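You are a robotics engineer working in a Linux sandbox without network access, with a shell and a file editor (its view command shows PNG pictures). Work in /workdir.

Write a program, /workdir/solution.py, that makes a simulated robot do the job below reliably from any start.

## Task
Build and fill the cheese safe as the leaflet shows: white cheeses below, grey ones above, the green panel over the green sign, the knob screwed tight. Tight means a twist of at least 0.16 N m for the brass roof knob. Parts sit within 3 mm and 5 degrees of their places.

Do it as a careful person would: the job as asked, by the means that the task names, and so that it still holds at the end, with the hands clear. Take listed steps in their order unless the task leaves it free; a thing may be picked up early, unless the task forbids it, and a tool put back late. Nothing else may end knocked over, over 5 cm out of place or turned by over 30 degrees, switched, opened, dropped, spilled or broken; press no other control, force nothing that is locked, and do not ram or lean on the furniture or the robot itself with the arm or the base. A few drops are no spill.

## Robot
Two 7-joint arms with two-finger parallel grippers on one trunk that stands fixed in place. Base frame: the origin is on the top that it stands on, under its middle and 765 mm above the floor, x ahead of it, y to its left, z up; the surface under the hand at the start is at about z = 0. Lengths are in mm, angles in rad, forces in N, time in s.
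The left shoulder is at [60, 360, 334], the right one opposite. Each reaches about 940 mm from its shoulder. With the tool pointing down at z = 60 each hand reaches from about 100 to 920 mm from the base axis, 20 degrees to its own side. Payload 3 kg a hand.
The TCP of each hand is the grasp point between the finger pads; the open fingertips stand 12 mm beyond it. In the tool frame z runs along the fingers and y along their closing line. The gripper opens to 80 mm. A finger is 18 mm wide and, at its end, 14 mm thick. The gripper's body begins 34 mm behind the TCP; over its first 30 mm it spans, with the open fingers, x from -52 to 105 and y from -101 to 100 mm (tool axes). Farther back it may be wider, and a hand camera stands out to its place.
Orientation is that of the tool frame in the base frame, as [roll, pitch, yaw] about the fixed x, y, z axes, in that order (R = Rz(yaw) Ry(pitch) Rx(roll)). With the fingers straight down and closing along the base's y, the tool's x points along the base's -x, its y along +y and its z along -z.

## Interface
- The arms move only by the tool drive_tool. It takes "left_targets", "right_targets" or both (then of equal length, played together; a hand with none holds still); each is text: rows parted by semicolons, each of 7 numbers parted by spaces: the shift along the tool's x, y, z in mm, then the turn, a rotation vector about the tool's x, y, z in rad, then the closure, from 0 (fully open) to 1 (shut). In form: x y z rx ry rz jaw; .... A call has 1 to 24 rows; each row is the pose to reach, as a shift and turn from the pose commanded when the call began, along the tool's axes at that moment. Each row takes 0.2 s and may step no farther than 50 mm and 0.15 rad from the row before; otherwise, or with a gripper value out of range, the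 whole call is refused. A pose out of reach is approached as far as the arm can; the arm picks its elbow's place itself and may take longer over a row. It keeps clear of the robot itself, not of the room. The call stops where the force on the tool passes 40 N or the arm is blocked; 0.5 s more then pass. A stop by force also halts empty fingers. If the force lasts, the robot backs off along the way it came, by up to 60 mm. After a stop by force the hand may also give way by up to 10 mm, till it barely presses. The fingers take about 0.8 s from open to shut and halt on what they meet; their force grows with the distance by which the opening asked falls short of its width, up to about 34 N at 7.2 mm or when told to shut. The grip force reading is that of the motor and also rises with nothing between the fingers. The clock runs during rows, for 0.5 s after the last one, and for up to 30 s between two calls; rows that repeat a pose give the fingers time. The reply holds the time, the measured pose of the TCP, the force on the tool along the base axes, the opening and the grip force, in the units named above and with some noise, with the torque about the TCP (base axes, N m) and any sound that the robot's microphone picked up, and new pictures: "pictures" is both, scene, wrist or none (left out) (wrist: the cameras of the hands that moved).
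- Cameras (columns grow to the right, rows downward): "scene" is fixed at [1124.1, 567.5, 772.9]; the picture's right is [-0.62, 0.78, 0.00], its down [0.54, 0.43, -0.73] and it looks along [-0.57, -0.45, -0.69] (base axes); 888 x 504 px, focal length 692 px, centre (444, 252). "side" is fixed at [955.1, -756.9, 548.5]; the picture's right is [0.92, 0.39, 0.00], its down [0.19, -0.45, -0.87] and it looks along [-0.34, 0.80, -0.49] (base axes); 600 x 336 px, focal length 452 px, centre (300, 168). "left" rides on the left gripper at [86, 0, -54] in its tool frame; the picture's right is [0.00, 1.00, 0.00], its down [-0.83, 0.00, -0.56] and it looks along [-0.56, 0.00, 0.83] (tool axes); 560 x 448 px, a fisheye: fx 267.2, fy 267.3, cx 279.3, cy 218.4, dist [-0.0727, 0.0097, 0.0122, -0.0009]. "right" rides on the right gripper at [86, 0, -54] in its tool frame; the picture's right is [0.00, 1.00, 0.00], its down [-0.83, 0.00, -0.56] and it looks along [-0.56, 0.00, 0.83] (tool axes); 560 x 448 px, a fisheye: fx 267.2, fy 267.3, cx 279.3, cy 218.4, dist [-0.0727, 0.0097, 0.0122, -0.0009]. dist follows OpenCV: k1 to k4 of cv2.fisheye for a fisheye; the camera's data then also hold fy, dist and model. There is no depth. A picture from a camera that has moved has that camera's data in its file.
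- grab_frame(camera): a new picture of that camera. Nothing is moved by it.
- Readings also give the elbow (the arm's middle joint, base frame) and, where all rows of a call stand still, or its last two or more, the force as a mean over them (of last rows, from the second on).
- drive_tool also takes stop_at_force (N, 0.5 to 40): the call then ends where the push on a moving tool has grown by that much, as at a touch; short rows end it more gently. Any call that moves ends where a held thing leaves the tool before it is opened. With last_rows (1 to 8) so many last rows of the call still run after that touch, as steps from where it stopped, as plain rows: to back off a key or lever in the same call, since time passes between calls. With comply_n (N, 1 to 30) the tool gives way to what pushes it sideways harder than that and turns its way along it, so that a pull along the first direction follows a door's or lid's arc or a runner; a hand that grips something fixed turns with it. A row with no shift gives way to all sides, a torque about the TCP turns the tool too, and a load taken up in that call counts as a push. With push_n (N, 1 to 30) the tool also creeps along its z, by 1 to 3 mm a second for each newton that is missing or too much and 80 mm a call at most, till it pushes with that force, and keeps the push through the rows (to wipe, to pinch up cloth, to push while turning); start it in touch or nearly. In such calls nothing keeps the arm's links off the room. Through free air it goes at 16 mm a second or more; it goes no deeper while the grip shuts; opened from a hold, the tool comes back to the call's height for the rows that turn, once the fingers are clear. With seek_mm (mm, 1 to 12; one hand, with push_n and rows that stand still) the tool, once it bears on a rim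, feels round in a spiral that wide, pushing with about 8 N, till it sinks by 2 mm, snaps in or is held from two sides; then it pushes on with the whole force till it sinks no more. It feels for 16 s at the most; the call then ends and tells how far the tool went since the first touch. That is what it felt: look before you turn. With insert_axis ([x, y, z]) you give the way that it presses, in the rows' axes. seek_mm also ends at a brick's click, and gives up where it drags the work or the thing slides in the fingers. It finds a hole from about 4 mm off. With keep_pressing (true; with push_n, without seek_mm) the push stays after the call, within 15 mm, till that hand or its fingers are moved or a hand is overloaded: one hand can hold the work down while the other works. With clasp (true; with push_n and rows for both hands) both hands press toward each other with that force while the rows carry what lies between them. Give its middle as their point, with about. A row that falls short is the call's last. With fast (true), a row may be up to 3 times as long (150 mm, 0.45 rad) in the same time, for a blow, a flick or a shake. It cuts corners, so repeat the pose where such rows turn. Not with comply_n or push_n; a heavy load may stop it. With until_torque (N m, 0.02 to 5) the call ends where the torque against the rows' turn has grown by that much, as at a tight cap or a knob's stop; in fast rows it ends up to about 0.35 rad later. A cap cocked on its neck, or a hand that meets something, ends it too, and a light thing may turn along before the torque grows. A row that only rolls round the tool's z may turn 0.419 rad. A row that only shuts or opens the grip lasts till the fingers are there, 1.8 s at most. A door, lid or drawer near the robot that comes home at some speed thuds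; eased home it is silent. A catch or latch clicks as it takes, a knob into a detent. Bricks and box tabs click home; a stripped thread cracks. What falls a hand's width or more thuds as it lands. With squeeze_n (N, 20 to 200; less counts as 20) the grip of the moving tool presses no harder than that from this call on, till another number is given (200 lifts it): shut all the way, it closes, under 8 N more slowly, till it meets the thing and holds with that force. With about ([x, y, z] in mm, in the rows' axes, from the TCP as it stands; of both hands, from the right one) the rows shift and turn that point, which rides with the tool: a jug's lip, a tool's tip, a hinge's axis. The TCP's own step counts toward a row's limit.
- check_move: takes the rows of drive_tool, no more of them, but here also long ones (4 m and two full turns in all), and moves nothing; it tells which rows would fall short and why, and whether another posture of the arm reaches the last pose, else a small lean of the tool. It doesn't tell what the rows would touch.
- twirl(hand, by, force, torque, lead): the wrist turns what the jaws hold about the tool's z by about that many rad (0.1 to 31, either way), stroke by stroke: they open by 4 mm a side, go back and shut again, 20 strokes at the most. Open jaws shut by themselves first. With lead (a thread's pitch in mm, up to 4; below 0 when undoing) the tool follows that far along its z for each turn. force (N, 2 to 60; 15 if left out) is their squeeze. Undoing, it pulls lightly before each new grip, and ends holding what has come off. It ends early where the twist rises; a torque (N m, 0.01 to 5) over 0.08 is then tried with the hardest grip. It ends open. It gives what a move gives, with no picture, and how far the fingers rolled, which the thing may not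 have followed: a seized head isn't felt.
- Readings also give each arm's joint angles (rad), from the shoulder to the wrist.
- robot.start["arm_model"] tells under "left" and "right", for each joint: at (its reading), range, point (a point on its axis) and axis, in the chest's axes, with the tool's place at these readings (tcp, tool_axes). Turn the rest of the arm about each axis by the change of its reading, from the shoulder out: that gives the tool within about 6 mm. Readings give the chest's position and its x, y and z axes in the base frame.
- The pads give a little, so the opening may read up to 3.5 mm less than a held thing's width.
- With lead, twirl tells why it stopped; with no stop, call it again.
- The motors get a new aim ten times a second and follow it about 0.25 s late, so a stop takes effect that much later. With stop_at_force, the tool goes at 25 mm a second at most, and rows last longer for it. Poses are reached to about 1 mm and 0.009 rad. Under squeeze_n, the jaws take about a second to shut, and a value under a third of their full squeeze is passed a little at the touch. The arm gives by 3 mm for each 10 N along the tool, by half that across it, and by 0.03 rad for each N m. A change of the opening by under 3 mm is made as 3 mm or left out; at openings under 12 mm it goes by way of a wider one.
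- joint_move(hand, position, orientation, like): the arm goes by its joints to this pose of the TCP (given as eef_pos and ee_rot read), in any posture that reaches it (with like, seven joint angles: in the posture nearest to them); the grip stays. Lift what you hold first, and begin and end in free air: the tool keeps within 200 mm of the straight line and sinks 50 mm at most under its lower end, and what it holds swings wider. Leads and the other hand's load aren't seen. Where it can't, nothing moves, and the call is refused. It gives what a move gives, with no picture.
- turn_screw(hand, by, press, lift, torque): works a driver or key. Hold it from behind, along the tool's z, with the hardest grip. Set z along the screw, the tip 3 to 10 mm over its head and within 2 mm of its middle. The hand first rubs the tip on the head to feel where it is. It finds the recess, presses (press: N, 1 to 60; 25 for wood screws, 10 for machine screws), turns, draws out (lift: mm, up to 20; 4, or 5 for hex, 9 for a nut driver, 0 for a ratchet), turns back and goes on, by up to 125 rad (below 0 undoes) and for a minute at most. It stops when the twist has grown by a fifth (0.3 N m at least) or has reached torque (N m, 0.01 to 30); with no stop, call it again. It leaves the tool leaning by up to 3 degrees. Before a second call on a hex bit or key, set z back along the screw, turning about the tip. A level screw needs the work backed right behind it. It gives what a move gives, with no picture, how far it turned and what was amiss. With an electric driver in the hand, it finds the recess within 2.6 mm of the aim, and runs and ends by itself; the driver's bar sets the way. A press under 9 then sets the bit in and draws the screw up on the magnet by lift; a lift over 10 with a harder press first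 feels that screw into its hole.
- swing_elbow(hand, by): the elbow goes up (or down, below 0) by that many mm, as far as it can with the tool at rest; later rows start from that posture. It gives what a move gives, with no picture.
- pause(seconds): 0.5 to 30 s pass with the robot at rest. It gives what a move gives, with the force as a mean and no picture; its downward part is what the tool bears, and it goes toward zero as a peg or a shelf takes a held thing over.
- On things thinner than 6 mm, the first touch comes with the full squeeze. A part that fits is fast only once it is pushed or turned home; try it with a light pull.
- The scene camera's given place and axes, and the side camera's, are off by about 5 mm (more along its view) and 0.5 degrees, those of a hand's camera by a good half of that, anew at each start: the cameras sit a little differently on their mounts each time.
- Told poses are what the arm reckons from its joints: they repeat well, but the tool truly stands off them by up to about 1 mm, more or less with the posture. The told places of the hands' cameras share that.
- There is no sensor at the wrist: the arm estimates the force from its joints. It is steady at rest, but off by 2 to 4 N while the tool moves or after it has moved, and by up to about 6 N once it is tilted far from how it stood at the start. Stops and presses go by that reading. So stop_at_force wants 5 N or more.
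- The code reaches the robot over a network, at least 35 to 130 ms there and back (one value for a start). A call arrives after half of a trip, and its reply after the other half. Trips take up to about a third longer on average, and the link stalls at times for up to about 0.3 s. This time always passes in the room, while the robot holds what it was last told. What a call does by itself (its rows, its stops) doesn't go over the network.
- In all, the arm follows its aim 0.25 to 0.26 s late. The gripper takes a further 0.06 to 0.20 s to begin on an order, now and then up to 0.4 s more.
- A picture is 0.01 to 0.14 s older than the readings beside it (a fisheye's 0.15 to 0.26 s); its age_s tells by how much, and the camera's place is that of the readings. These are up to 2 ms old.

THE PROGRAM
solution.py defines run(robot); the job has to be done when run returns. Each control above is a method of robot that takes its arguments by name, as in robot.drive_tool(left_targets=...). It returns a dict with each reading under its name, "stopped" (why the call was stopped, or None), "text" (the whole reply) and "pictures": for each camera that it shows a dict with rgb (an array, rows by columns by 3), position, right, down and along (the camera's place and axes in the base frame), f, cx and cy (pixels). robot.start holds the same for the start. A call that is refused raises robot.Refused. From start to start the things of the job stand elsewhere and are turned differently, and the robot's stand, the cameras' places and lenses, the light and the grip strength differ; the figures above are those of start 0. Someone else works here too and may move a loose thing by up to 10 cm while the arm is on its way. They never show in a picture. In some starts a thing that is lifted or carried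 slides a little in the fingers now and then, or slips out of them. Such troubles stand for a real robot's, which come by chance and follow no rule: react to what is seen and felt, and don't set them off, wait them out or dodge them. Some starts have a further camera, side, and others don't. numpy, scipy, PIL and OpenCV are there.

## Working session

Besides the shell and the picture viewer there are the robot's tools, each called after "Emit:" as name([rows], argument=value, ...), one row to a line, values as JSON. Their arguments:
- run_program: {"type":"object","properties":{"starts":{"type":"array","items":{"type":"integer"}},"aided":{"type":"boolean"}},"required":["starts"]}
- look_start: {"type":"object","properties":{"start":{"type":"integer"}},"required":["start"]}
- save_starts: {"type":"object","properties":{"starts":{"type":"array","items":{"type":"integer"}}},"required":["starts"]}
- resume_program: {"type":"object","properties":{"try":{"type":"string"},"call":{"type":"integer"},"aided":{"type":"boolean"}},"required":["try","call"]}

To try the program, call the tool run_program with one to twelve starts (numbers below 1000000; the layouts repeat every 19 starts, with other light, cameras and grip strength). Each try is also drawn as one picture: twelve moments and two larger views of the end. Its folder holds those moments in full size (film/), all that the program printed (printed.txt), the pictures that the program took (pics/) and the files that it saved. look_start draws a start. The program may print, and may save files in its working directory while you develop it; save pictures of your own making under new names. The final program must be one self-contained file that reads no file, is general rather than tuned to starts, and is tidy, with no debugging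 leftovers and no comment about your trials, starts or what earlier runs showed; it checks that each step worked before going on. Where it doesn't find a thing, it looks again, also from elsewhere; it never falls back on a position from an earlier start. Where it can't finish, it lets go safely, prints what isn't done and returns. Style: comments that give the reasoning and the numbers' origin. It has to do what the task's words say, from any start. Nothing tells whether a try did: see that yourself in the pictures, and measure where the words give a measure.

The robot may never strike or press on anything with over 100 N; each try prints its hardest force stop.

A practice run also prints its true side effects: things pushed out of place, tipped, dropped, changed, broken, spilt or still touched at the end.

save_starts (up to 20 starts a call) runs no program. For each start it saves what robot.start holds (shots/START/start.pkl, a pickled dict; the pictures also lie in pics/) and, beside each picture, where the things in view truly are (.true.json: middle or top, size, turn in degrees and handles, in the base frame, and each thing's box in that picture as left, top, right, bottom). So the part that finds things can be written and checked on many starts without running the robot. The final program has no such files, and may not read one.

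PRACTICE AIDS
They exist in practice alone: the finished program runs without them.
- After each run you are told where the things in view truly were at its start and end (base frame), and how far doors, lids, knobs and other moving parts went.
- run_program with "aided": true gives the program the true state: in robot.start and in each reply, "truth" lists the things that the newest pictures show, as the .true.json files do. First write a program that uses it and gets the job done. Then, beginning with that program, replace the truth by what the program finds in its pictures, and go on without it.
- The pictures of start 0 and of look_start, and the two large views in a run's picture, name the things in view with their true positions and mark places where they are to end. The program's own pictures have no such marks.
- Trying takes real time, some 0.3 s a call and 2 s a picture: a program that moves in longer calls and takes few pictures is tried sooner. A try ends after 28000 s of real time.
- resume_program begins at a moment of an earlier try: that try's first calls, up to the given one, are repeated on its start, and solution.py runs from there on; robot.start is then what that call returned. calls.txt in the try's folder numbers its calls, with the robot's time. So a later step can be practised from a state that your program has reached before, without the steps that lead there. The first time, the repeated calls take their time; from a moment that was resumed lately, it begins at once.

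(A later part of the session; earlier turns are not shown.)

View /workdir/tmp/m.png

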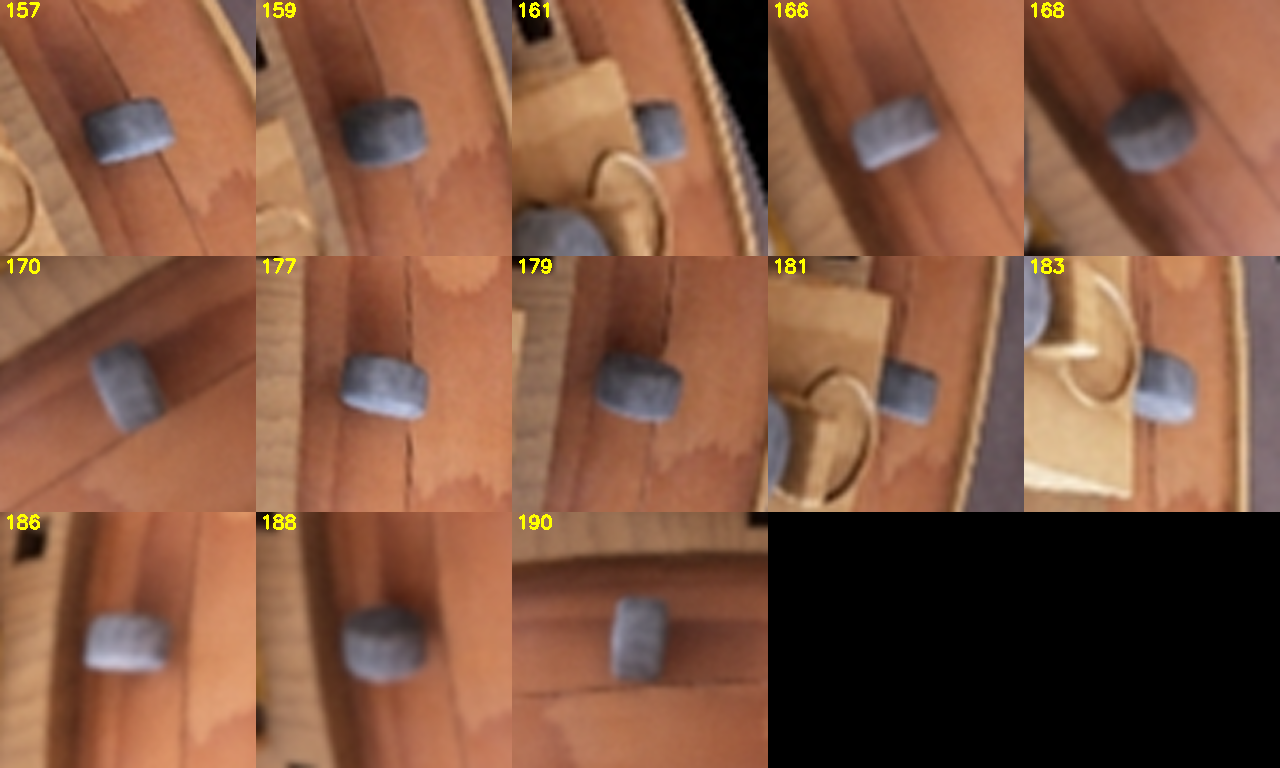

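```bash
cd /workdir && wc -l src/*.py && cat src/a_geometry.py src/b_shapes.py
```

```text
  141 src/a_geometry.py
  310 src/b_shapes.py
  188 src/c_sight.py
  123 src/d_search.py
  237 src/e_arm.py
  299 src/f_scene.py
  558 src/g_job.py
 1856 total
import contextlib
import functools
import itertools

import cv2
import numpy as np
from scipy.spatial.transform import Rotation

rad, inv = np.radians, np.linalg.inv
UP = np.array([0.0, 0.0, 1.0])


# ---------------------------------------------------------------- geometry
# Poses are 4 x 4 matrices; lengths are in mm.

def shift(x=0.0, y=0.0, z=0.0):
    T = np.eye(4)
    T[:3, 3] = x, y, z
    return T


def turn(x=0.0, y=0.0, z=0.0):
    """The turn by this rotation vector."""
    T = np.eye(4)
    T[:3, :3] = Rotation.from_rotvec([x, y, z]).as_matrix()
    return T


def carry(T, points):
    return np.asarray(points, float) @ T[:3, :3].T + T[:3, 3]


def rotvec(T):
    return Rotation.from_matrix(T[:3, :3]).as_rotvec()


def yaw_of(T):
    return np.arctan2(T[1, 0] - T[0, 1], T[0, 0] + T[1, 1])


def tilt_of(T):
    return np.arccos(np.clip(T[2, 2], -1, 1))


def wrap(angle, period=2 * np.pi):
    return (angle + period / 2) % period - period / 2


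def unit(v):
    v = np.asarray(v, float)
    return v / (np.linalg.norm(v, axis=-1, keepdims=True) + 1e-12)


def nudged(T, step, about):
    """T after a shift step[:3] and a turn step[3:] about a point, both in base axes."""
    return shift(*(about + step[:3])) @ turn(*step[3:]) @ shift(*-about) @ T


def apart(A, B):
    """Distance and angle between two poses."""
    return np.linalg.norm(A[:3, 3] - B[:3, 3]), np.linalg.norm(rotvec(inv(A) @ B))


def between(A, B, share):
    out = A @ turn(*rotvec(inv(A) @ B) * share)
    out[:3, 3] = A[:3, 3] + share * (B[:3, 3] - A[:3, 3])
    return out


def rectangle(width, depth, x=0.0, y=0.0):
    return np.array([[-1, -1], [1, -1], [1, 1], [-1, 1]]) * [width / 2, depth / 2] + [x, y]


def polygon(radius, corners, x=0.0, phase=0.0):
    a = phase + np.arange(corners) * 2 * np.pi / corners
    return np.c_[x + radius * np.cos(a), radius * np.sin(a)]


def at_height(outline, z):
    return np.c_[outline, np.full(len(outline), float(z))]


class Solid:
    """A convex body between two outlines with matching corners, kept as its face planes."""

    def __init__(self, lower, upper):
        lower, upper = np.asarray(lower, float), np.asarray(upper, float)
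        self.corners = np.vstack([lower, upper])
        self.middle = self.corners.mean(0)
        self.radius = np.linalg.norm(self.corners - self.middle, axis=1).max()
        self.lower, self.upper = lower, upper
        along = np.roll(lower, -1, 0) - lower
        caps = [np.cross(o[1] - o[0], o[2] - o[1]) for o in (lower, upper)]
        normals = unit(np.vstack([np.cross(along, upper - lower)] + caps))
        on = np.vstack([lower, lower[0], upper[0]])
        self.normals = normals * np.sign(((on - self.middle) * normals).sum(1))[:, None]
        self.offsets = (on * self.normals).sum(1)

    def distance(self, points):
        """Distance from the body (a lower bound beyond its edges), below 0 inside."""
        return (points @ self.normals.T - self.offsets).max(-1)

    def blocks(self, points, eye, grow):
        """Which of the sight lines from the points to the eye pass through the body."""
        start = points @ self.normals.T - self.offsets - grow
        rate = (eye - points) @ self.normals.T
        rate[np.abs(rate) < 1e-9] = 1e-9
        t = -start / rate
        enter = np.where(rate < 0, t, 0).max(1).clip(0)
        leave = np.where(rate > 0, t, 1).min(1).clip(None, 1)
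        return enter < leave

    def skin(self, gap):
        """Points all over the surface, about gap apart."""
        def line(a, b):
            return np.linspace(a, b, int(np.linalg.norm(b - a, axis=-1).max() / gap) + 2)
        quads = [(self.lower[k - 1], self.lower[k], self.upper[k - 1], self.upper[k])
                 for k in range(len(self.lower))]
        for cap in (self.lower, self.upper):
            quads += [(cap[k], cap[k + 1], cap[-1 - k], cap[-2 - k])
                      for k in range(len(cap) // 2 - 1)]
        sheets = []
        for a, b, c, d in quads:
            sides = line(np.array([a, c]), np.array([b, d]))
            sheets.append(line(sides[:, 0], sides[:, 1]).reshape(-1, 3))
        return np.unique(np.vstack(sheets).round(2), axis=0)


def prism(outline, low, high):
    return Solid(at_height(outline, low), at_height(outline, high))


def box(x0, x1, y0, y1, z0, z1):
    return prism(rectangle(x1 - x0, y1 - y0, (x0 + x1) / 2, (y0 + y1) / 2), z0, z1)


def hand_down(yaw=0.0, pitch=0.0):
    """Fingers down. At yaw 0 the camera is on the robot's side; pitch makes it look steeper."""
    return turn(z=yaw) @ np.diag([-1.0, 1.0, -1.0, 1.0]) @ turn(y=pitch)


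# ---------------------------------------------------------------- the kit and the hand

class Shape:
    """What a part looks like: solids for sight lines and clearance, edges to be fitted."""

    def __init__(self, name, solids, gap, pivot_z):
        self.name, self.solids, self.gap = name, solids, gap
        self.pivot = np.array([0.0, 0.0, pivot_z])
        self.points, self.tangents = np.zeros((0, 3)), np.zeros((0, 3))
        self.weights = np.zeros(0)
        self.rounds, self.fillets, self.grasps, self.twins = [], [], [], [np.eye(4)]
        self.fallen = None      # how it lies on a level floor once it has toppled

    def skin(self):
        return np.vstack([solid.skin(7) for solid in self.solids])

    def bounds(self):
        return self.skin.min(0), self.skin.max(0)

    def distance(self, points):
        return np.min([solid.distance(points) for solid in self.solids], 0)

    def spaced(self, a, b, ends=0.75):
        """Points from a to b. The ends are left out: corners are blurred."""
        way = np.subtract(b, a)
        length = np.linalg.norm(way) - 2 * ends
        count = max(1, round(length / self.gap))
        return a + np.outer(ends + (np.arange(count) + 0.5) / count * length, unit(way))

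    def line(self, a, b, weight=1.0):
        points = self.spaced(a, b)
        self.add(points, np.tile(unit(np.subtract(b, a)), (len(points), 1)), weight)

    def add(self, points, tangents, weight):
        self.points = np.vstack([self.points, points])
        self.tangents = np.vstack([self.tangents, tangents])
        self.weights = np.r_[self.weights, np.full(len(points), weight)]

    def loop(self, corners, weight=1.0):
        for a, b in zip(corners, np.roll(corners, -1, 0)):
            self.line(a, b, weight)

    def uprights(self, outline, low, high, weight=1.0):
        for x, y in outline:
            self.line((x, y, low), (x, y, high), weight)

    def circle(self, radius, z, x=0.0, weight=1.0):
        ring = polygon(1.0, round(2 * np.pi * radius / self.gap))
        self.add(at_height(ring * radius + [x, 0], z), at_height(ring[:, ::-1] * [-1, 1], 0), weight)

    def fillet(self, edge, first, second, radius):
        """A rounded edge: points on the sharp edge that it replaces, and its two faces' normals."""
        first, second = (np.broadcast_to(normal, edge.shape) for normal in (first, second))
        self.fillets.append((edge - radius * (first + second), first, second, radius))

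    def alike(self, turns, over=False):
        """It looks the same after so many equal turns about its z, and perhaps upside down."""
        self.twins = [turn(z=2 * np.pi * k / turns) for k in range(turns)]
        if over:
            self.twins += [T @ shift(*self.pivot) @ turn(x=np.pi) @ shift(*-self.pivot) for T in self.twins]

    def grasp(self, z, yaw, width, pitches, cost=0.0, x=0.0):
        for pitch in pitches:
            self.grasps.append((shift(x, 0, z) @ hand_down(yaw, rad(pitch)), width, cost))

    def edges_from(self, eye):
        """Edge points, tangents and weights; round walls and fillets have theirs where the eye puts them."""
        points, tangents, weights = [self.points], [self.tangents], [self.weights]
        for radius, low, high in self.rounds:
            far = np.hypot(eye[0], eye[1])
            if far > radius * 1.2:
                z = np.arange(low + self.gap / 2, high, self.gap)
                for side in (-1, 1):
                    a = np.arctan2(eye[1], eye[0]) + side * np.arccos(radius / far)
                    points.append(np.c_[np.tile(radius * np.array([np.cos(a), np.sin(a)]), (len(z), 1)), z])
                    tangents.append(np.tile(UP, (len(z), 1)))
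                    weights.append(np.ones(len(z)))
        for axis, first, second, radius in self.fillets:
            u, v = ((eye - axis) * first).sum(1), ((eye - axis) * second).sum(1)
            # The normal that the line of sight grazes, if the rounded quarter has it.
            for a in np.arctan2(v, u) + np.array([[-1], [1]]) * np.arccos(np.minimum(radius / np.hypot(u, v), 1)):
                keep = (np.cos(a) > 0) & (np.sin(a) > 0)
                points.append((axis + radius * (first * np.cos(a[:, None]) + second * np.sin(a[:, None])))[keep])
                tangents.append(np.cross(first, second)[keep])
                weights.append(np.ones(keep.sum()))
        return np.vstack(points), np.vstack(tangents), np.concatenate(weights)


class Thing:
    """A shape at a pose. Once it is built in, seat is its pose in the base's axes."""

    def __init__(self, shape, pose):
        self.shape, self.pose, self.name, self.seat = shape, pose, shape.name, None
        self.hold = None        # while it is held: the tool's pose in its axes
        self.flat = False       # known to lie flat on the table or a tray
        self.doubted = False    # one picture has already missed it where it really was

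    @property
    def pivot(self):
        return carry(self.pose, self.shape.pivot)

    @property
    def skin(self):
        return carry(self.pose, self.shape.skin)

    @property
    def hinge(self):
        """The axes along which a fit moves it: the hand's, or else level ones."""
        return shift(*self.pivot) if self.hold is None else self.pose @ self.hold


def leeway(shift_mm, height_mm, tilt, spin):
    return np.array([shift_mm, shift_mm, height_mm, tilt, tilt, spin], float)


MOUNT_LEEWAY = leeway(3, 3, 0.01, 0.01)

# The kit's sizes were measured in the hand cameras' pictures. Every part has its origin in
# the middle of its underside. The base's x runs along its slots; its green sign is at -y.
BASE_TOP, TRAY_TOP = 28.0, 8.0
POST_PLACE, POST_HEIGHT, SOCKET_DEPTH = 70.0, 115.0, 20.0
RING_PLACE, DISH_PLATE, SHELF_PLATE = 30.0, 8.0, 51.0
RECESS_DEPTH, SLOT_DEPTH, LIP_DEPTH = 5.0, 5.0, 5.0
PANEL_HEIGHT, BLOCK_TOP, STUD_TOP = 94.0, 42.0, 55.0
HOLDER_PLACES, POST_ROW, PANEL_ROW = (-120, -40, 40, 120), -40.0, 64.0
LEAFLET_LEAN = turn(y=-0.55)


def make_base():
    # The solid ends just under the top, so that what lies flush with the top counts as seen.
    s = Shape("base", [box(-92, 92, -92, 92, 0, BASE_TOP - 0.5)], 4.0, BASE_TOP)
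    s.loop(at_height(rectangle(183.5, 183.5), BASE_TOP), 0.6)
    s.uprights(rectangle(184, 184), 2, BASE_TOP, 0.3)
    for x, y in rectangle(2 * POST_PLACE, 2 * POST_PLACE):
        s.loop(at_height(rectangle(22.4, 22.4, x, y), BASE_TOP), 1.5)
    for y in (-47, 47):
        s.loop(at_height(rectangle(101.2, 9, 0, y), BASE_TOP))
    s.loop(at_height(rectangle(113.3, 57.2), BASE_TOP), 0.6)
    s.alike(2)
    return s


def add_rings_and_tab(s, plate):
    for x in (-RING_PLACE, RING_PLACE):
        s.solids.append(prism(polygon(24.5, 12, x), plate, plate + 4))
        s.circle(24.6, plate + 3.9, x, 0.5)
        s.circle(21.9, plate + 3.9, x, 0.5)
    s.solids.append(box(-6, 6, -15, 15, plate, plate + 26.5))
    s.alike(2)
    # The fingertips, 12 mm beyond the TCP, stay 4 mm over the rings.
    s.grasp(plate + 20.5, np.pi / 2, 12, (0, -15, 15))
    s.grasp(plate + 20.5, 0, 30, (0, -15, 15), cost=3)


def make_dish():
    """It is glazed and its plate rounded by 2 mm: only the outline is an edge, the rest gleams."""
    layers = [at_height(rectangle(112 - 2 * inset, 56 - 2 * inset), z) for inset, z in ((2, 0), (0, 2), (0, 6), (2, 8))]
    s = Shape("dish", [Solid(a, b) for a, b in zip(layers, layers[1:])], 3.0, DISH_PLATE)
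    for z, up in ((0, -UP), (DISH_PLATE, UP)):
        corners = at_height(rectangle(112, 56), z)
        for a, b in zip(corners, np.roll(corners, -1, 0)):
            s.fillet(s.spaced(a, b, 1.5), np.cross(unit(b - a), UP), up, 2)
    add_rings_and_tab(s, DISH_PLATE)
    return s


def make_shelf():
    s = Shape("shelf", [box(-55, 55, -51, 51, 46, SHELF_PLATE)], 3.5, 40)
    s.loop(at_height(rectangle(110, 102), SHELF_PLATE))
    for y in (-47, 47):
        s.solids.append(box(-50, 50, y - 4, y + 4, 0, 46))
        s.loop(at_height(rectangle(100, 8, 0, y), 0), 1.5)
        s.uprights(rectangle(100, 8, 0, y), 0, 46, 1.5)
    for x in (-55, 55):
        s.line((x, -51, 46), (x, 51, 46), 0.5)
    s.loop(at_height(rectangle(11.6, 29.6), SHELF_PLATE + 27.2), 0.5)
    s.uprights(rectangle(11.8, 28.8), SHELF_PLATE + 4, SHELF_PLATE + 25, 0.5)
    add_rings_and_tab(s, SHELF_PLATE)
    return s


def make_cheese():
    r, f = 20.15, 4.3       # the radius as it shows, and that of its rounded rims
    layers = [at_height(polygon(q, 16), z) for q, z in ((r - f, 0), (20, f), (20, 22 - f), (r - f, 22))]
    s = Shape("cheese", [Solid(a, b) for a, b in zip(layers, layers[1:])], 2.5, 11)
    out = at_height(polygon(1.0, 51), 0)
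    s.fillet(r * out, out, -UP, f)
    s.fillet(r * out + 22 * UP, out, UP, f)
    s.rounds.append((r, f, 22 - f))
    s.alike(24, over=True)
    # The lower corner of a leaning fingertip has to stay over the 4 mm ring, too.
    s.grasp(19.5, 0, 40, (0,))
    s.grasp(21.5, 0, 40, (-15, 15))
    s.grasp(22.5, 0, 40, (-30, 30, 38, 45))
    return s


def make_post():
    arm = np.array([[11, -11], [11, -3.6], [6, -3.6], [6, 3.6], [11, 3.6]])
    outline = np.vstack([arm @ turn(z=k * np.pi / 2)[:2, :2].T for k in range(4)])
    s = Shape("post", [box(-6, 6, -6, 6, 0, POST_HEIGHT)], 2.5, POST_HEIGHT / 2)
    s.solids += [prism(rectangle(7.4, 7.4, x, y), 0, POST_HEIGHT) for x, y in rectangle(14.6, 14.6)]
    s.loop(at_height(outline, POST_HEIGHT), 2)
    s.loop(at_height(outline, 0), 2)
    s.uprights(outline[np.abs(outline).max(1) > 10], 0, POST_HEIGHT, 0.6)
    s.alike(4, over=True)
    # A deep grasp leaves more length to slide in; a shallow one more room under the hand's body.
    s.grasp(POST_HEIGHT - 24, 0, 22, (0, -15, 15))
    s.grasp(POST_HEIGHT - 17, 0, 22, (0, -15, 15, -30, 30), cost=2)
    # A hand that leans by 45 degrees can take it lying and stand it up; 7 mm over the post's
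    # middle the fingertips clear the floor. Where there is no room to lean, it is moved lying.
    s.fallen = shift(z=11) @ turn(y=np.pi / 2) @ shift(*-s.pivot)
    s.grasp(POST_HEIGHT - 22, 0, 22, (-45,), x=-7)
    s.grasp(POST_HEIGHT / 2, 0, 22, (-90,), cost=25, x=-5)
    return s


def make_panel():
    s = Shape("panel", [box(-63.5, 63.5, -3, 3, z, z + 13) for z in (0, 81)], 3.0, PANEL_HEIGHT / 2)
    s.solids += [box(x, x + 16.25, -3, 3, 13, 81) for x in (-63.5, 47.25)]
    s.solids.append(box(-48, 48, -0.5, 0.5, 13, 81))
    for z in (0, PANEL_HEIGHT):
        s.loop(at_height(rectangle(127, 6), z))
        # The hand that holds it sees it edge on: then its corners and joints tell the most.
        for x, weight in ((-63.5, 4), (-47.25, 1), (47.25, 3), (63.5, 4)):
            s.line((x, -3, z), (x, 3, z), weight)
    s.uprights(rectangle(127, 6), 0, PANEL_HEIGHT)
    for y in (-3, 3):
        s.loop(np.array([[x, y, z] for x, z in rectangle(94.5, 68, 0, 47)]), 0.4)
    s.alike(2, over=True)
    s.grasp(PANEL_HEIGHT - 6.5, 0, 6, (0, -15, 15))
    return s


def make_roof():
    eave, ridge, block = rectangle(178, 178), rectangle(39.4, 39.4), rectangle(33.6, 33.6)
    s = Shape("roof", [prism(eave, 0, 10.8), Solid(at_height(eave, 10.8), at_height(ridge, 25.7)),
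                       prism(block, 25.7, BLOCK_TOP), prism(polygon(3, 8), BLOCK_TOP, STUD_TOP)], 3.5, 20)
    s.loop(at_height(eave, 10.8))
    s.loop(at_height(eave, 0), 0.5)
    s.uprights(eave, 0, 10.8)
    for a, b in zip(at_height(eave, 10.8), at_height(ridge, 25.7)):
        s.line(a, b, 0.3)
    s.loop(at_height(block, BLOCK_TOP - 0.3), 1.5)
    s.loop(at_height(block, 25.7))
    s.uprights(block, 25.7, BLOCK_TOP)
    s.alike(4)
    s.grasp(BLOCK_TOP - 1, 0, 33.6, (0,))
    s.grasp(BLOCK_TOP + 0.5, 0, 33.6, (-15, 15, -25, 25))
    return s


def make_knob():
    head = polygon(15 / np.cos(np.pi / 8), 8, phase=np.pi / 8)
    dome = Solid(at_height(head, 26.6), at_height(head * 0.45, 32))
    s = Shape("knob", [prism(polygon(9.8, 12), 0, 16.6), prism(head, 16.6, 26.6), dome], 2.0, 20)
    s.loop(at_height(head, 26.6))
    s.loop(at_height(head, 16.6), 0.7)
    s.circle(9.8, 0)
    s.rounds.append((9.8, 0, 16))
    s.alike(8)
    s.grasp(23, 0, 30, (0, -20, 20, -35, 35, 45))
    return s


def make_tray(name="tray"):
    s = Shape(name, [prism(rectangle(329, 268.5), 0, TRAY_TOP - 0.5)], 5.0, TRAY_TOP)
    s.loop(at_height(rectangle(313.6, 253.3), TRAY_TOP))        # where its dark mat ends
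    s.alike(2)
    return s


def make_rack():
    """The other tray, with a row of holders for posts and one for panels."""
    s = make_tray("rack")
    s.alike(1)
    for x in HOLDER_PLACES:
        for outline, top in ((rectangle(33.3, 33.3, x, POST_ROW), 20), (rectangle(19.8, 89.5, x, PANEL_ROW), 24)):
            s.solids.append(prism(outline, TRAY_TOP, top))
            s.loop(at_height(outline, top))
    return s


def make_leaflet():
    """The card, 424 by 301, leaning back toward -x, and its flat foot."""
    card = [carry(LEAFLET_LEAN, at_height(rectangle(6, 424, -3), z)) for z in (0, 301)]
    s = Shape("leaflet", [Solid(*card), box(-170, -5, -212, 212, 0, 6)], 8.0, 0)
    s.loop(carry(LEAFLET_LEAN, [[0, -212, 0], [0, 212, 0], [0, 212, 301], [0, -212, 301]]))
    return s


BASE, DISH, SHELF, CHEESE, POST = make_base(), make_dish(), make_shelf(), make_cheese(), make_post()
PANEL, ROOF, KNOB = make_panel(), make_roof(), make_knob()
TRAY, RACK, LEAFLET = make_tray(), make_rack(), make_leaflet()
KIT = {ROOF: 1, SHELF: 1, DISH: 1, KNOB: 1, POST: 4, PANEL: 4, CHEESE: 4}

# The hand in the tool's axes, from its data sheet and from pictures by the other hand:
# body, the box on its back, camera and camera arm.
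HAND = [box(-18, 18, -101, 101, -50, -34), box(-31, 31, -101, 101, -112, -50),
        box(-52, -25, -18, 18, -90, -48), box(74, 110, -22, 22, -82, -44), box(28, 86, -16, 16, -98, -64)]
FINGER = [box(-9.5, 9.5, 0, 15, -6, 12.5), box(-11, 11, 2, 27, -34, -6)]
ARM = Shape("arm", HAND + [box(-11, 11, -67, 67, -34, 12.5), prism(polygon(95, 8), -330, -112)], 8.0, 0)


def finger_poses(opening):
    return [turn(z=a) @ shift(y=opening / 2) for a in (0, np.pi)]
```

```bash
cd /workdir && cat src/c_sight.py src/d_search.py
```

```text
# ---------------------------------------------------------------- pictures

class View:
    """One picture with its camera's pose and what stood in the way when it was taken."""

    def __init__(self, picture, name, pose):
        self.name, self.pose = name, pose
        self.focus = np.array([picture["f"], picture.get("fy", picture["f"])])
        self.centre = np.array([picture["cx"], picture["cy"]])
        self.dist = picture["dist"] if picture.get("model") == "fisheye" else None
        self.rgb = np.asarray(picture["rgb"], np.float32)
        # Brightness and two colour differences: wood on wood differs in any of them.
        mix = np.array([[0.3, 0.55, 0.15], [0.6, -0.6, 0.0], [0.2, 0.2, -0.4]], np.float32)
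        self.image = cv2.GaussianBlur(self.rgb @ mix.T, (0, 0), 0.6)
        self.blockers, self.edgels = [], None

    @property
    def eye(self):
        return self.pose[:3, 3]

    def project(self, points):
        """Pixels of base-frame points, and which of them lie in the picture."""
        c = (points - self.eye) @ self.pose[:3, :3]
        r = np.hypot(c[..., 0], c[..., 1]) + 1e-9
        angle = np.arctan2(r, c[..., 2])
        if self.dist is None:
            out = np.tan(np.minimum(angle, 1.4))
        else:
            out = angle * np.polyval(list(self.dist[::-1]) + [1.0], angle * angle)
        uv = self.centre + self.focus * c[..., :2] * (out / r)[..., None]
        size = np.array(self.rgb.shape[1::-1])
        # The fisheye's picture is a disc that ends a little beyond 1.08 rad.
        return uv, (angle < 1.06) & (uv > 5).all(-1) & (uv < size - 6).all(-1)

    def rays(self, uv):
        """Base-frame directions of pixels."""
        flat = (uv - self.centre) / self.focus
        out = np.linalg.norm(flat, axis=-1, keepdims=True) + 1e-9
        angle = np.arctan(out)
        if self.dist is not None:
            for _ in range(10):
                angle = out / np.polyval(list(self.dist[::-1]) + [1.0], np.minimum(angle * angle, 2))
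        return np.concatenate([np.sin(angle) * flat / out, np.cos(angle)], -1) @ self.pose[:3, :3].T

    def sample(self, image, uv):
        uv = uv.astype(np.float32)
        flat = uv.reshape(len(uv), -1, 2)
        out = cv2.remap(image, flat, None, cv2.INTER_CUBIC, borderMode=cv2.BORDER_REPLICATE)
        return out.reshape(uv.shape[:-1] + image.shape[2:])

    def clear(self, points, things=(), own=None):
        """Which points no hand and none of the things hides.

        Other things are taken a little too large, so that their outlines are not mistaken
        for the point's edge; the point's own thing too small, so that its skin counts as seen.
        """
        free = np.ones(len(points), bool)
        if not len(points):
            return free
        middle = points.mean(0)
        spread = np.linalg.norm(points - middle, axis=1).max()
        bodies = [(solids, T, 2.0) for solids, T in self.blockers]
        bodies += [(t.shape.solids, t.pose, -0.25 if t is own else 0.3) for t in things]
        for solids, T, grow in bodies:
            back = inv(T)
            local, eye, mid = carry(back, points), carry(back, self.eye), carry(back, middle)
            line = eye - mid
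            for solid in solids:
                share = np.clip((solid.middle - mid) @ line / (line @ line), 0, 1)
                miss = np.linalg.norm(mid + share * line - solid.middle)
                if miss < solid.radius + spread + 3:
                    free &= ~solid.blocks(local, eye, grow)
        return free


class Trace:
    """The edges that a picture shows near those of one thing, point by point."""

    def __init__(self, view, thing, things, reach):
        self.view, self.thing = view, thing
        shape, eye = thing.shape, carry(inv(thing.pose), view.eye)
        local, tangents, weight = shape.edges_from(eye)
        points = carry(thing.pose, local)
        uv, keep = view.project(points)
        keep[keep] = view.clear(points[keep], things, thing)
        # An edge seen along one of its own faces only doubles the outline before it.
        keep[keep] = shape.distance(local[keep] + 15 * unit(eye - local[keep])) > 0.4
        step = view.project(points + tangents @ thing.pose[:3, :3].T * 0.5)[0] - uv
        # An edge counts by its length in the picture: 3 px make a full measurement.
        length = np.linalg.norm(step, axis=1) * 2 * shape.gap
        keep &= length > 0.7
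        self.local, self.uv = local[keep], uv[keep]
        self.weight = weight[keep] * np.minimum(length[keep] / 3, 1)
        along = unit(step[keep])
        self.normal = along[:, ::-1] * [1, -1]
        if not keep.any():
            return
        self.offsets = np.arange(-reach, reach + 0.1, 0.5)
        wide = np.array([-1, 0, 1]) * np.clip(length[keep] / 3, 0.6, 2.5)[:, None]
        grid = (self.uv[:, None, None] + self.offsets[None, :, None, None] * self.normal[:, None, None]
                + wide[:, None, :, None] * along[:, None, None])
        profile = view.sample(view.image, grid).mean(2)
        slope = np.linalg.norm(profile[:, 2:] - profile[:, :-2], axis=2)
        before, here, after = slope[:, :-2], slope[:, 1:-1], slope[:, 2:]
        peak = (here > before) & (here >= after)
        self.places = self.offsets[2:-2] + 0.25 * (before - after) / np.minimum(
            before - 2 * here + after, -1e-6) * peak
        # Grain and noise make about 3 grey levels a pixel, true edges 6 and more. The halo
        # beside a sharpened edge is told from it by being much the weaker of the two.
        strongest = cv2.dilate(here, np.ones((1, 11), np.uint8))
        self.strength = peak * here ** 2 / (here ** 2 + 5.0 ** 2) * (here / (strongest + 1e-6)) ** 1.5

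    def pull(self, sigma):
        """For each point: the way to its edge in px, the trust in it, and the point itself."""
        points = carry(self.thing.pose, self.local)
        uv = self.view.project(points)[0]
        way = self.places - ((uv - self.uv) * self.normal).sum(1)[:, None]
        like = self.strength * np.exp(-0.5 * (way / sigma) ** 2)
        total = like.sum(1)
        return (like * way).sum(1) / (total + 1e-9), total, points, uv

    def gradient(self, points, uv):
        """Pixels across the edge for each mm that a point moves along the base's axes."""
        moved = self.view.project(points[None] + np.eye(3)[:, None] * 0.1)[0]
        return ((moved - uv) * self.normal).sum(2).T / 0.1


def support(views, thing, things):
    """The share of a thing's visible edges that the pictures confirm, and their amount."""
    found = amount = 0.0
    for view in views:
        trace = Trace(view, thing, things, 4)
        if len(trace.local):
            found += trace.pull(0.9)[1].clip(0, 1) @ trace.weight
            amount += trace.weight.sum()
    return found / (amount + 3), amount


def fit(views, slack, things, sigmas=(3, 2, 1.2, 0.8), mounts=None, riders=()):
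    """Move things till their edges lie on the pictures' edges.

    slack: {thing: how far it may be off, in mm and rad along its hinge's six axes}.
    riders: things that keep their seats on the first of these. mounts: {camera name: its
    mount's error}, which is then fitted too. Every edge point is drawn to the picture's
    edges within sigma pixels; sigma shrinks from round to round, so that a rough pose ends
    on the nearest true edges.
    """
    names = sorted(mounts or ())
    items = list(slack) + names
    block = {item: slice(6 * k, 6 * k + 6) for k, item in enumerate(items)}
    stiff = 1 / np.concatenate(list(slack.values()) + [MOUNT_LEEWAY] * len(names)) ** 2
    moved = np.zeros(6 * len(items))

    def columns(T, points, gradient):
        return np.c_[gradient @ T[:3, :3], np.cross(points - T[:3, 3], gradient) @ T[:3, :3]]

    for sigma in sigmas:
        traces = [Trace(v, t, things, np.ceil(2.5 * sigma + 2)) for v in views for t in [*slack, *riders]]
        traces = [t for t in traces if len(t.local)]
        for _ in range(4):
            normal, right = np.diag(stiff), -stiff * moved
            for trace in traces:
                view, thing = trace.view, trace.thing if trace.thing in slack else items[0]
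                way, total, points, uv = trace.pull(sigma)
                gradient = trace.gradient(points, uv)
                rows = np.zeros((len(way), len(moved)))
                rows[:, block[thing]] = columns(thing.hinge, points, gradient)
                if view.name in block:
                    rows[:, block[view.name]] = -columns(view.pose, points, gradient)
                # Neighbouring points err alike, so each counts as less sure than it is.
                weight = trace.weight * total / (total + 0.15) / max(sigma, 1.0) ** 2
                normal += rows.T @ (rows * weight[:, None])
                right += rows.T @ (way * weight)
            step = np.linalg.solve(normal, right)
            moved += step
            for thing in slack:
                s = step[block[thing]]
                thing.pose = thing.hinge @ shift(*s[:3]) @ turn(*s[3:]) @ inv(thing.hinge) @ thing.pose
            for rider in riders:
                rider.pose = items[0].pose @ rider.seat
            for name in names:
                change = shift(*step[block[name]][:3]) @ turn(*step[block[name]][3:])
                mounts[name] = mounts[name] @ change
                for view in views:
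                    if view.name == name:
                        view.pose = view.pose @ change


# ---------------------------------------------------------------- finding things

def edgels(view):
    """The picture's thin edges: where their rays meet a plane 1 mm under the camera, which
    way they would run if they were level (the same at every height), and how clear they are."""
    if view.edgels is None:
        dx, dy = (cv2.Scharr(view.image, cv2.CV_32F, *d) / 32 for d in ((1, 0), (0, 1)))
        xx, xy, yy = (cv2.GaussianBlur((a * b).sum(2), (0, 0), 0.7) for a, b in ((dx, dx), (dx, dy), (dy, dy)))
        across = np.arctan2(2 * xy, xx - yy) / 2
        normal = np.stack([np.cos(across), np.sin(across)], -1)
        size = np.sqrt(np.hypot(xx - yy, 2 * xy))
        uv = np.stack(np.meshgrid(*map(np.arange, size.shape[::-1])), -1).astype(np.float32)
        ridge = (size > 2.5) & (size >= view.sample(size, uv + normal)) & (size >= view.sample(size, uv - normal))
        uv, along, size = uv[ridge], normal[ridge][:, ::-1] * [1, -1], size[ridge]
        first, second = view.rays(uv), view.rays(uv + along)
        down = np.maximum(first[:, 2], second[:, 2]) < -0.3
        first, second = (r[down, :2] / -r[down, 2:] for r in (first, second))
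        way = np.arctan2(*(second - first).T[::-1])
        view.edgels = first, way, size[down] ** 2 / (size[down] ** 2 + 5.0 ** 2)
    return view.edgels


class Chart:
    """Maps of a piece of the table, one for each height and edge direction, from all views."""

    CELL, WAYS = 2.0, 12

    def __init__(self, views, low, high, things=()):
        self.views, self.things, self.low = views, things, np.array(low, float)
        self.size = tuple(((np.array(high) - low) / self.CELL).astype(int)[::-1])
        self.levels = {}

    def level(self, z):
        if z not in self.levels:
            rows, columns = self.size
            total, weight = np.zeros((self.WAYS,) + self.size, np.float32), np.full(self.size, 0.05, np.float32)
            xs, ys = (self.low[k] + (np.arange(n // 5) + 0.5) * n / (n // 5) * self.CELL
                      for k, n in enumerate((columns, rows)))
            spots = at_height(np.stack(np.meshgrid(xs, ys), -1).reshape(-1, 2), z)
            for view in self.views:
                seen = view.project(spots)[1]
                seen[seen] = view.clear(spots[seen], self.things)
                if not seen.any() or view.eye[2] < z + 30:
                    continue
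                # A near and steep view shows more than a far and flat one.
                far = np.linalg.norm(spots - view.eye, axis=1)
                worth = seen * np.minimum(1, 350 / far) ** 2 * ((view.eye[2] - z) / far) ** 2
                worth = cv2.resize(worth.reshape(len(ys), len(xs)).astype(np.float32), (columns, rows))
                total += worth * self.edge_maps(view, z)
                weight += worth
            self.levels[z] = total / weight
        return self.levels[z]

    def edge_maps(self, view, z):
        flat, way, strength = edgels(view)
        column, row = np.round((view.eye[:2] + flat * (view.eye[2] - z) - self.low) / self.CELL).astype(int).T
        keep = (row >= 0) & (row < self.size[0]) & (column >= 0) & (column < self.size[1])
        maps = np.zeros((self.WAYS,) + self.size, np.float32)
        place = way[keep] / np.pi * self.WAYS
        for step in (-1, 0, 1):
            share = np.exp(-0.5 * ((np.round(place) + step - place) / 0.8) ** 2)
            np.maximum.at(maps, ((np.round(place).astype(int) + step) % self.WAYS, row[keep], column[keep]),
                          (share * strength[keep]).astype(np.float32))
        for plane in maps:
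            plane[:] = cv2.GaussianBlur(cv2.dilate(plane, np.ones((3, 3), np.uint8)), (0, 0), 0.8)
            # Where there are edges everywhere, as on gauze or print, one more says little.
            plane -= 0.7 * cv2.blur(plane, (13, 13))
        return maps

    def candidates(self, shape, rest, floor, count):
        """The best poses (score, pose) of a shape that lies in the pose rest on this floor."""
        points, ways, weights = level_edges(shape, rest)
        turns = sum(np.allclose((rest @ T @ inv(rest))[:3, 2], UP, atol=1e-6) for T in shape.twins)
        radius = np.linalg.norm(points[:, :2], axis=1).max()
        yaws = np.arange(0, 2 * np.pi / turns, min(5 / radius, 0.2)) if turns < 12 else [0.0]
        pad = int(radius / self.CELL) + 2
        heights = (np.round((points[:, 2] + floor) / 3) * 3).astype(int)
        maps = {z: np.pad(self.level(z), ((0, 0), (pad, pad), (pad, pad))) for z in set(heights)}
        rows, columns = self.size
        best, best_yaw = np.full(self.size, -1, np.float32), np.zeros(self.size)
        for yaw in yaws:
            cells = np.round(carry(turn(z=yaw), points)[:, :2] / self.CELL).astype(int) + pad
            planes = np.round((ways + yaw) / np.pi * self.WAYS).astype(int) % self.WAYS
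            score = np.zeros(self.size, np.float32)
            for (u, v), z, plane, weight in zip(cells, heights, planes, weights):
                cv2.scaleAdd(maps[z][plane, v:v + rows, u:u + columns], weight, score, score)
            best_yaw[score > best] = yaw
            best = np.maximum(best, score)
        row, column = np.nonzero(best == cv2.dilate(best, np.ones((9, 9), np.uint8)))
        order = np.argsort(-best[row, column])[:count]
        return [(best[r, c], shift(*(self.low + self.CELL * np.array([c, r])), floor) @ turn(z=best_yaw[r, c]) @ rest)
                for r, c in zip(row[order], column[order])]


def level_edges(shape, rest):
    """Up to 120 points on the level edges that show from most sides above."""
    local, tangents, weights = shape.edges_from(carry(inv(rest), 1000 * UP))
    points, tangents = carry(rest, local), tangents @ rest[:3, :3].T
    seen = np.zeros(len(points))
    for eye in carry(inv(rest), at_height(polygon(200, 6, phase=0.3), 500)):
        seen += ~np.any([solid.blocks(local, eye, -0.25) for solid in shape.solids], 0)
    keep = np.nonzero((seen >= 5) & (np.abs(tangents[:, 2]) < 0.05))[0]
    keep = keep[np.unique(np.linspace(0, len(keep) - 1, 120).astype(int))]
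    return points[keep], np.arctan2(tangents[keep, 1], tangents[keep, 0]), weights[keep] / weights[keep].sum()


def best_views(views, thing, things, count=4):
    """The views that show most of a thing."""
    amounts = np.array([Trace(view, thing, things, 1).weight.sum() for view in views])
    return [views[k] for k in np.argsort(-amounts)[:count] if amounts[k] > 0.2 * amounts.max()]


def colour(views, thing, spots, things):
    """The logarithm of red, green and blue at these spots of a thing: the middle one of all."""
    points, found = carry(thing.pose, spots), []
    for view in views:
        uv, seen = view.project(points)
        seen &= view.clear(points, things, thing)
        if seen.sum() > 2:
            found.append(np.log(view.sample(view.rgb, uv[seen]).clip(4)))
    return np.median(np.vstack(found), 0) if found else np.full(3, np.nan)
```

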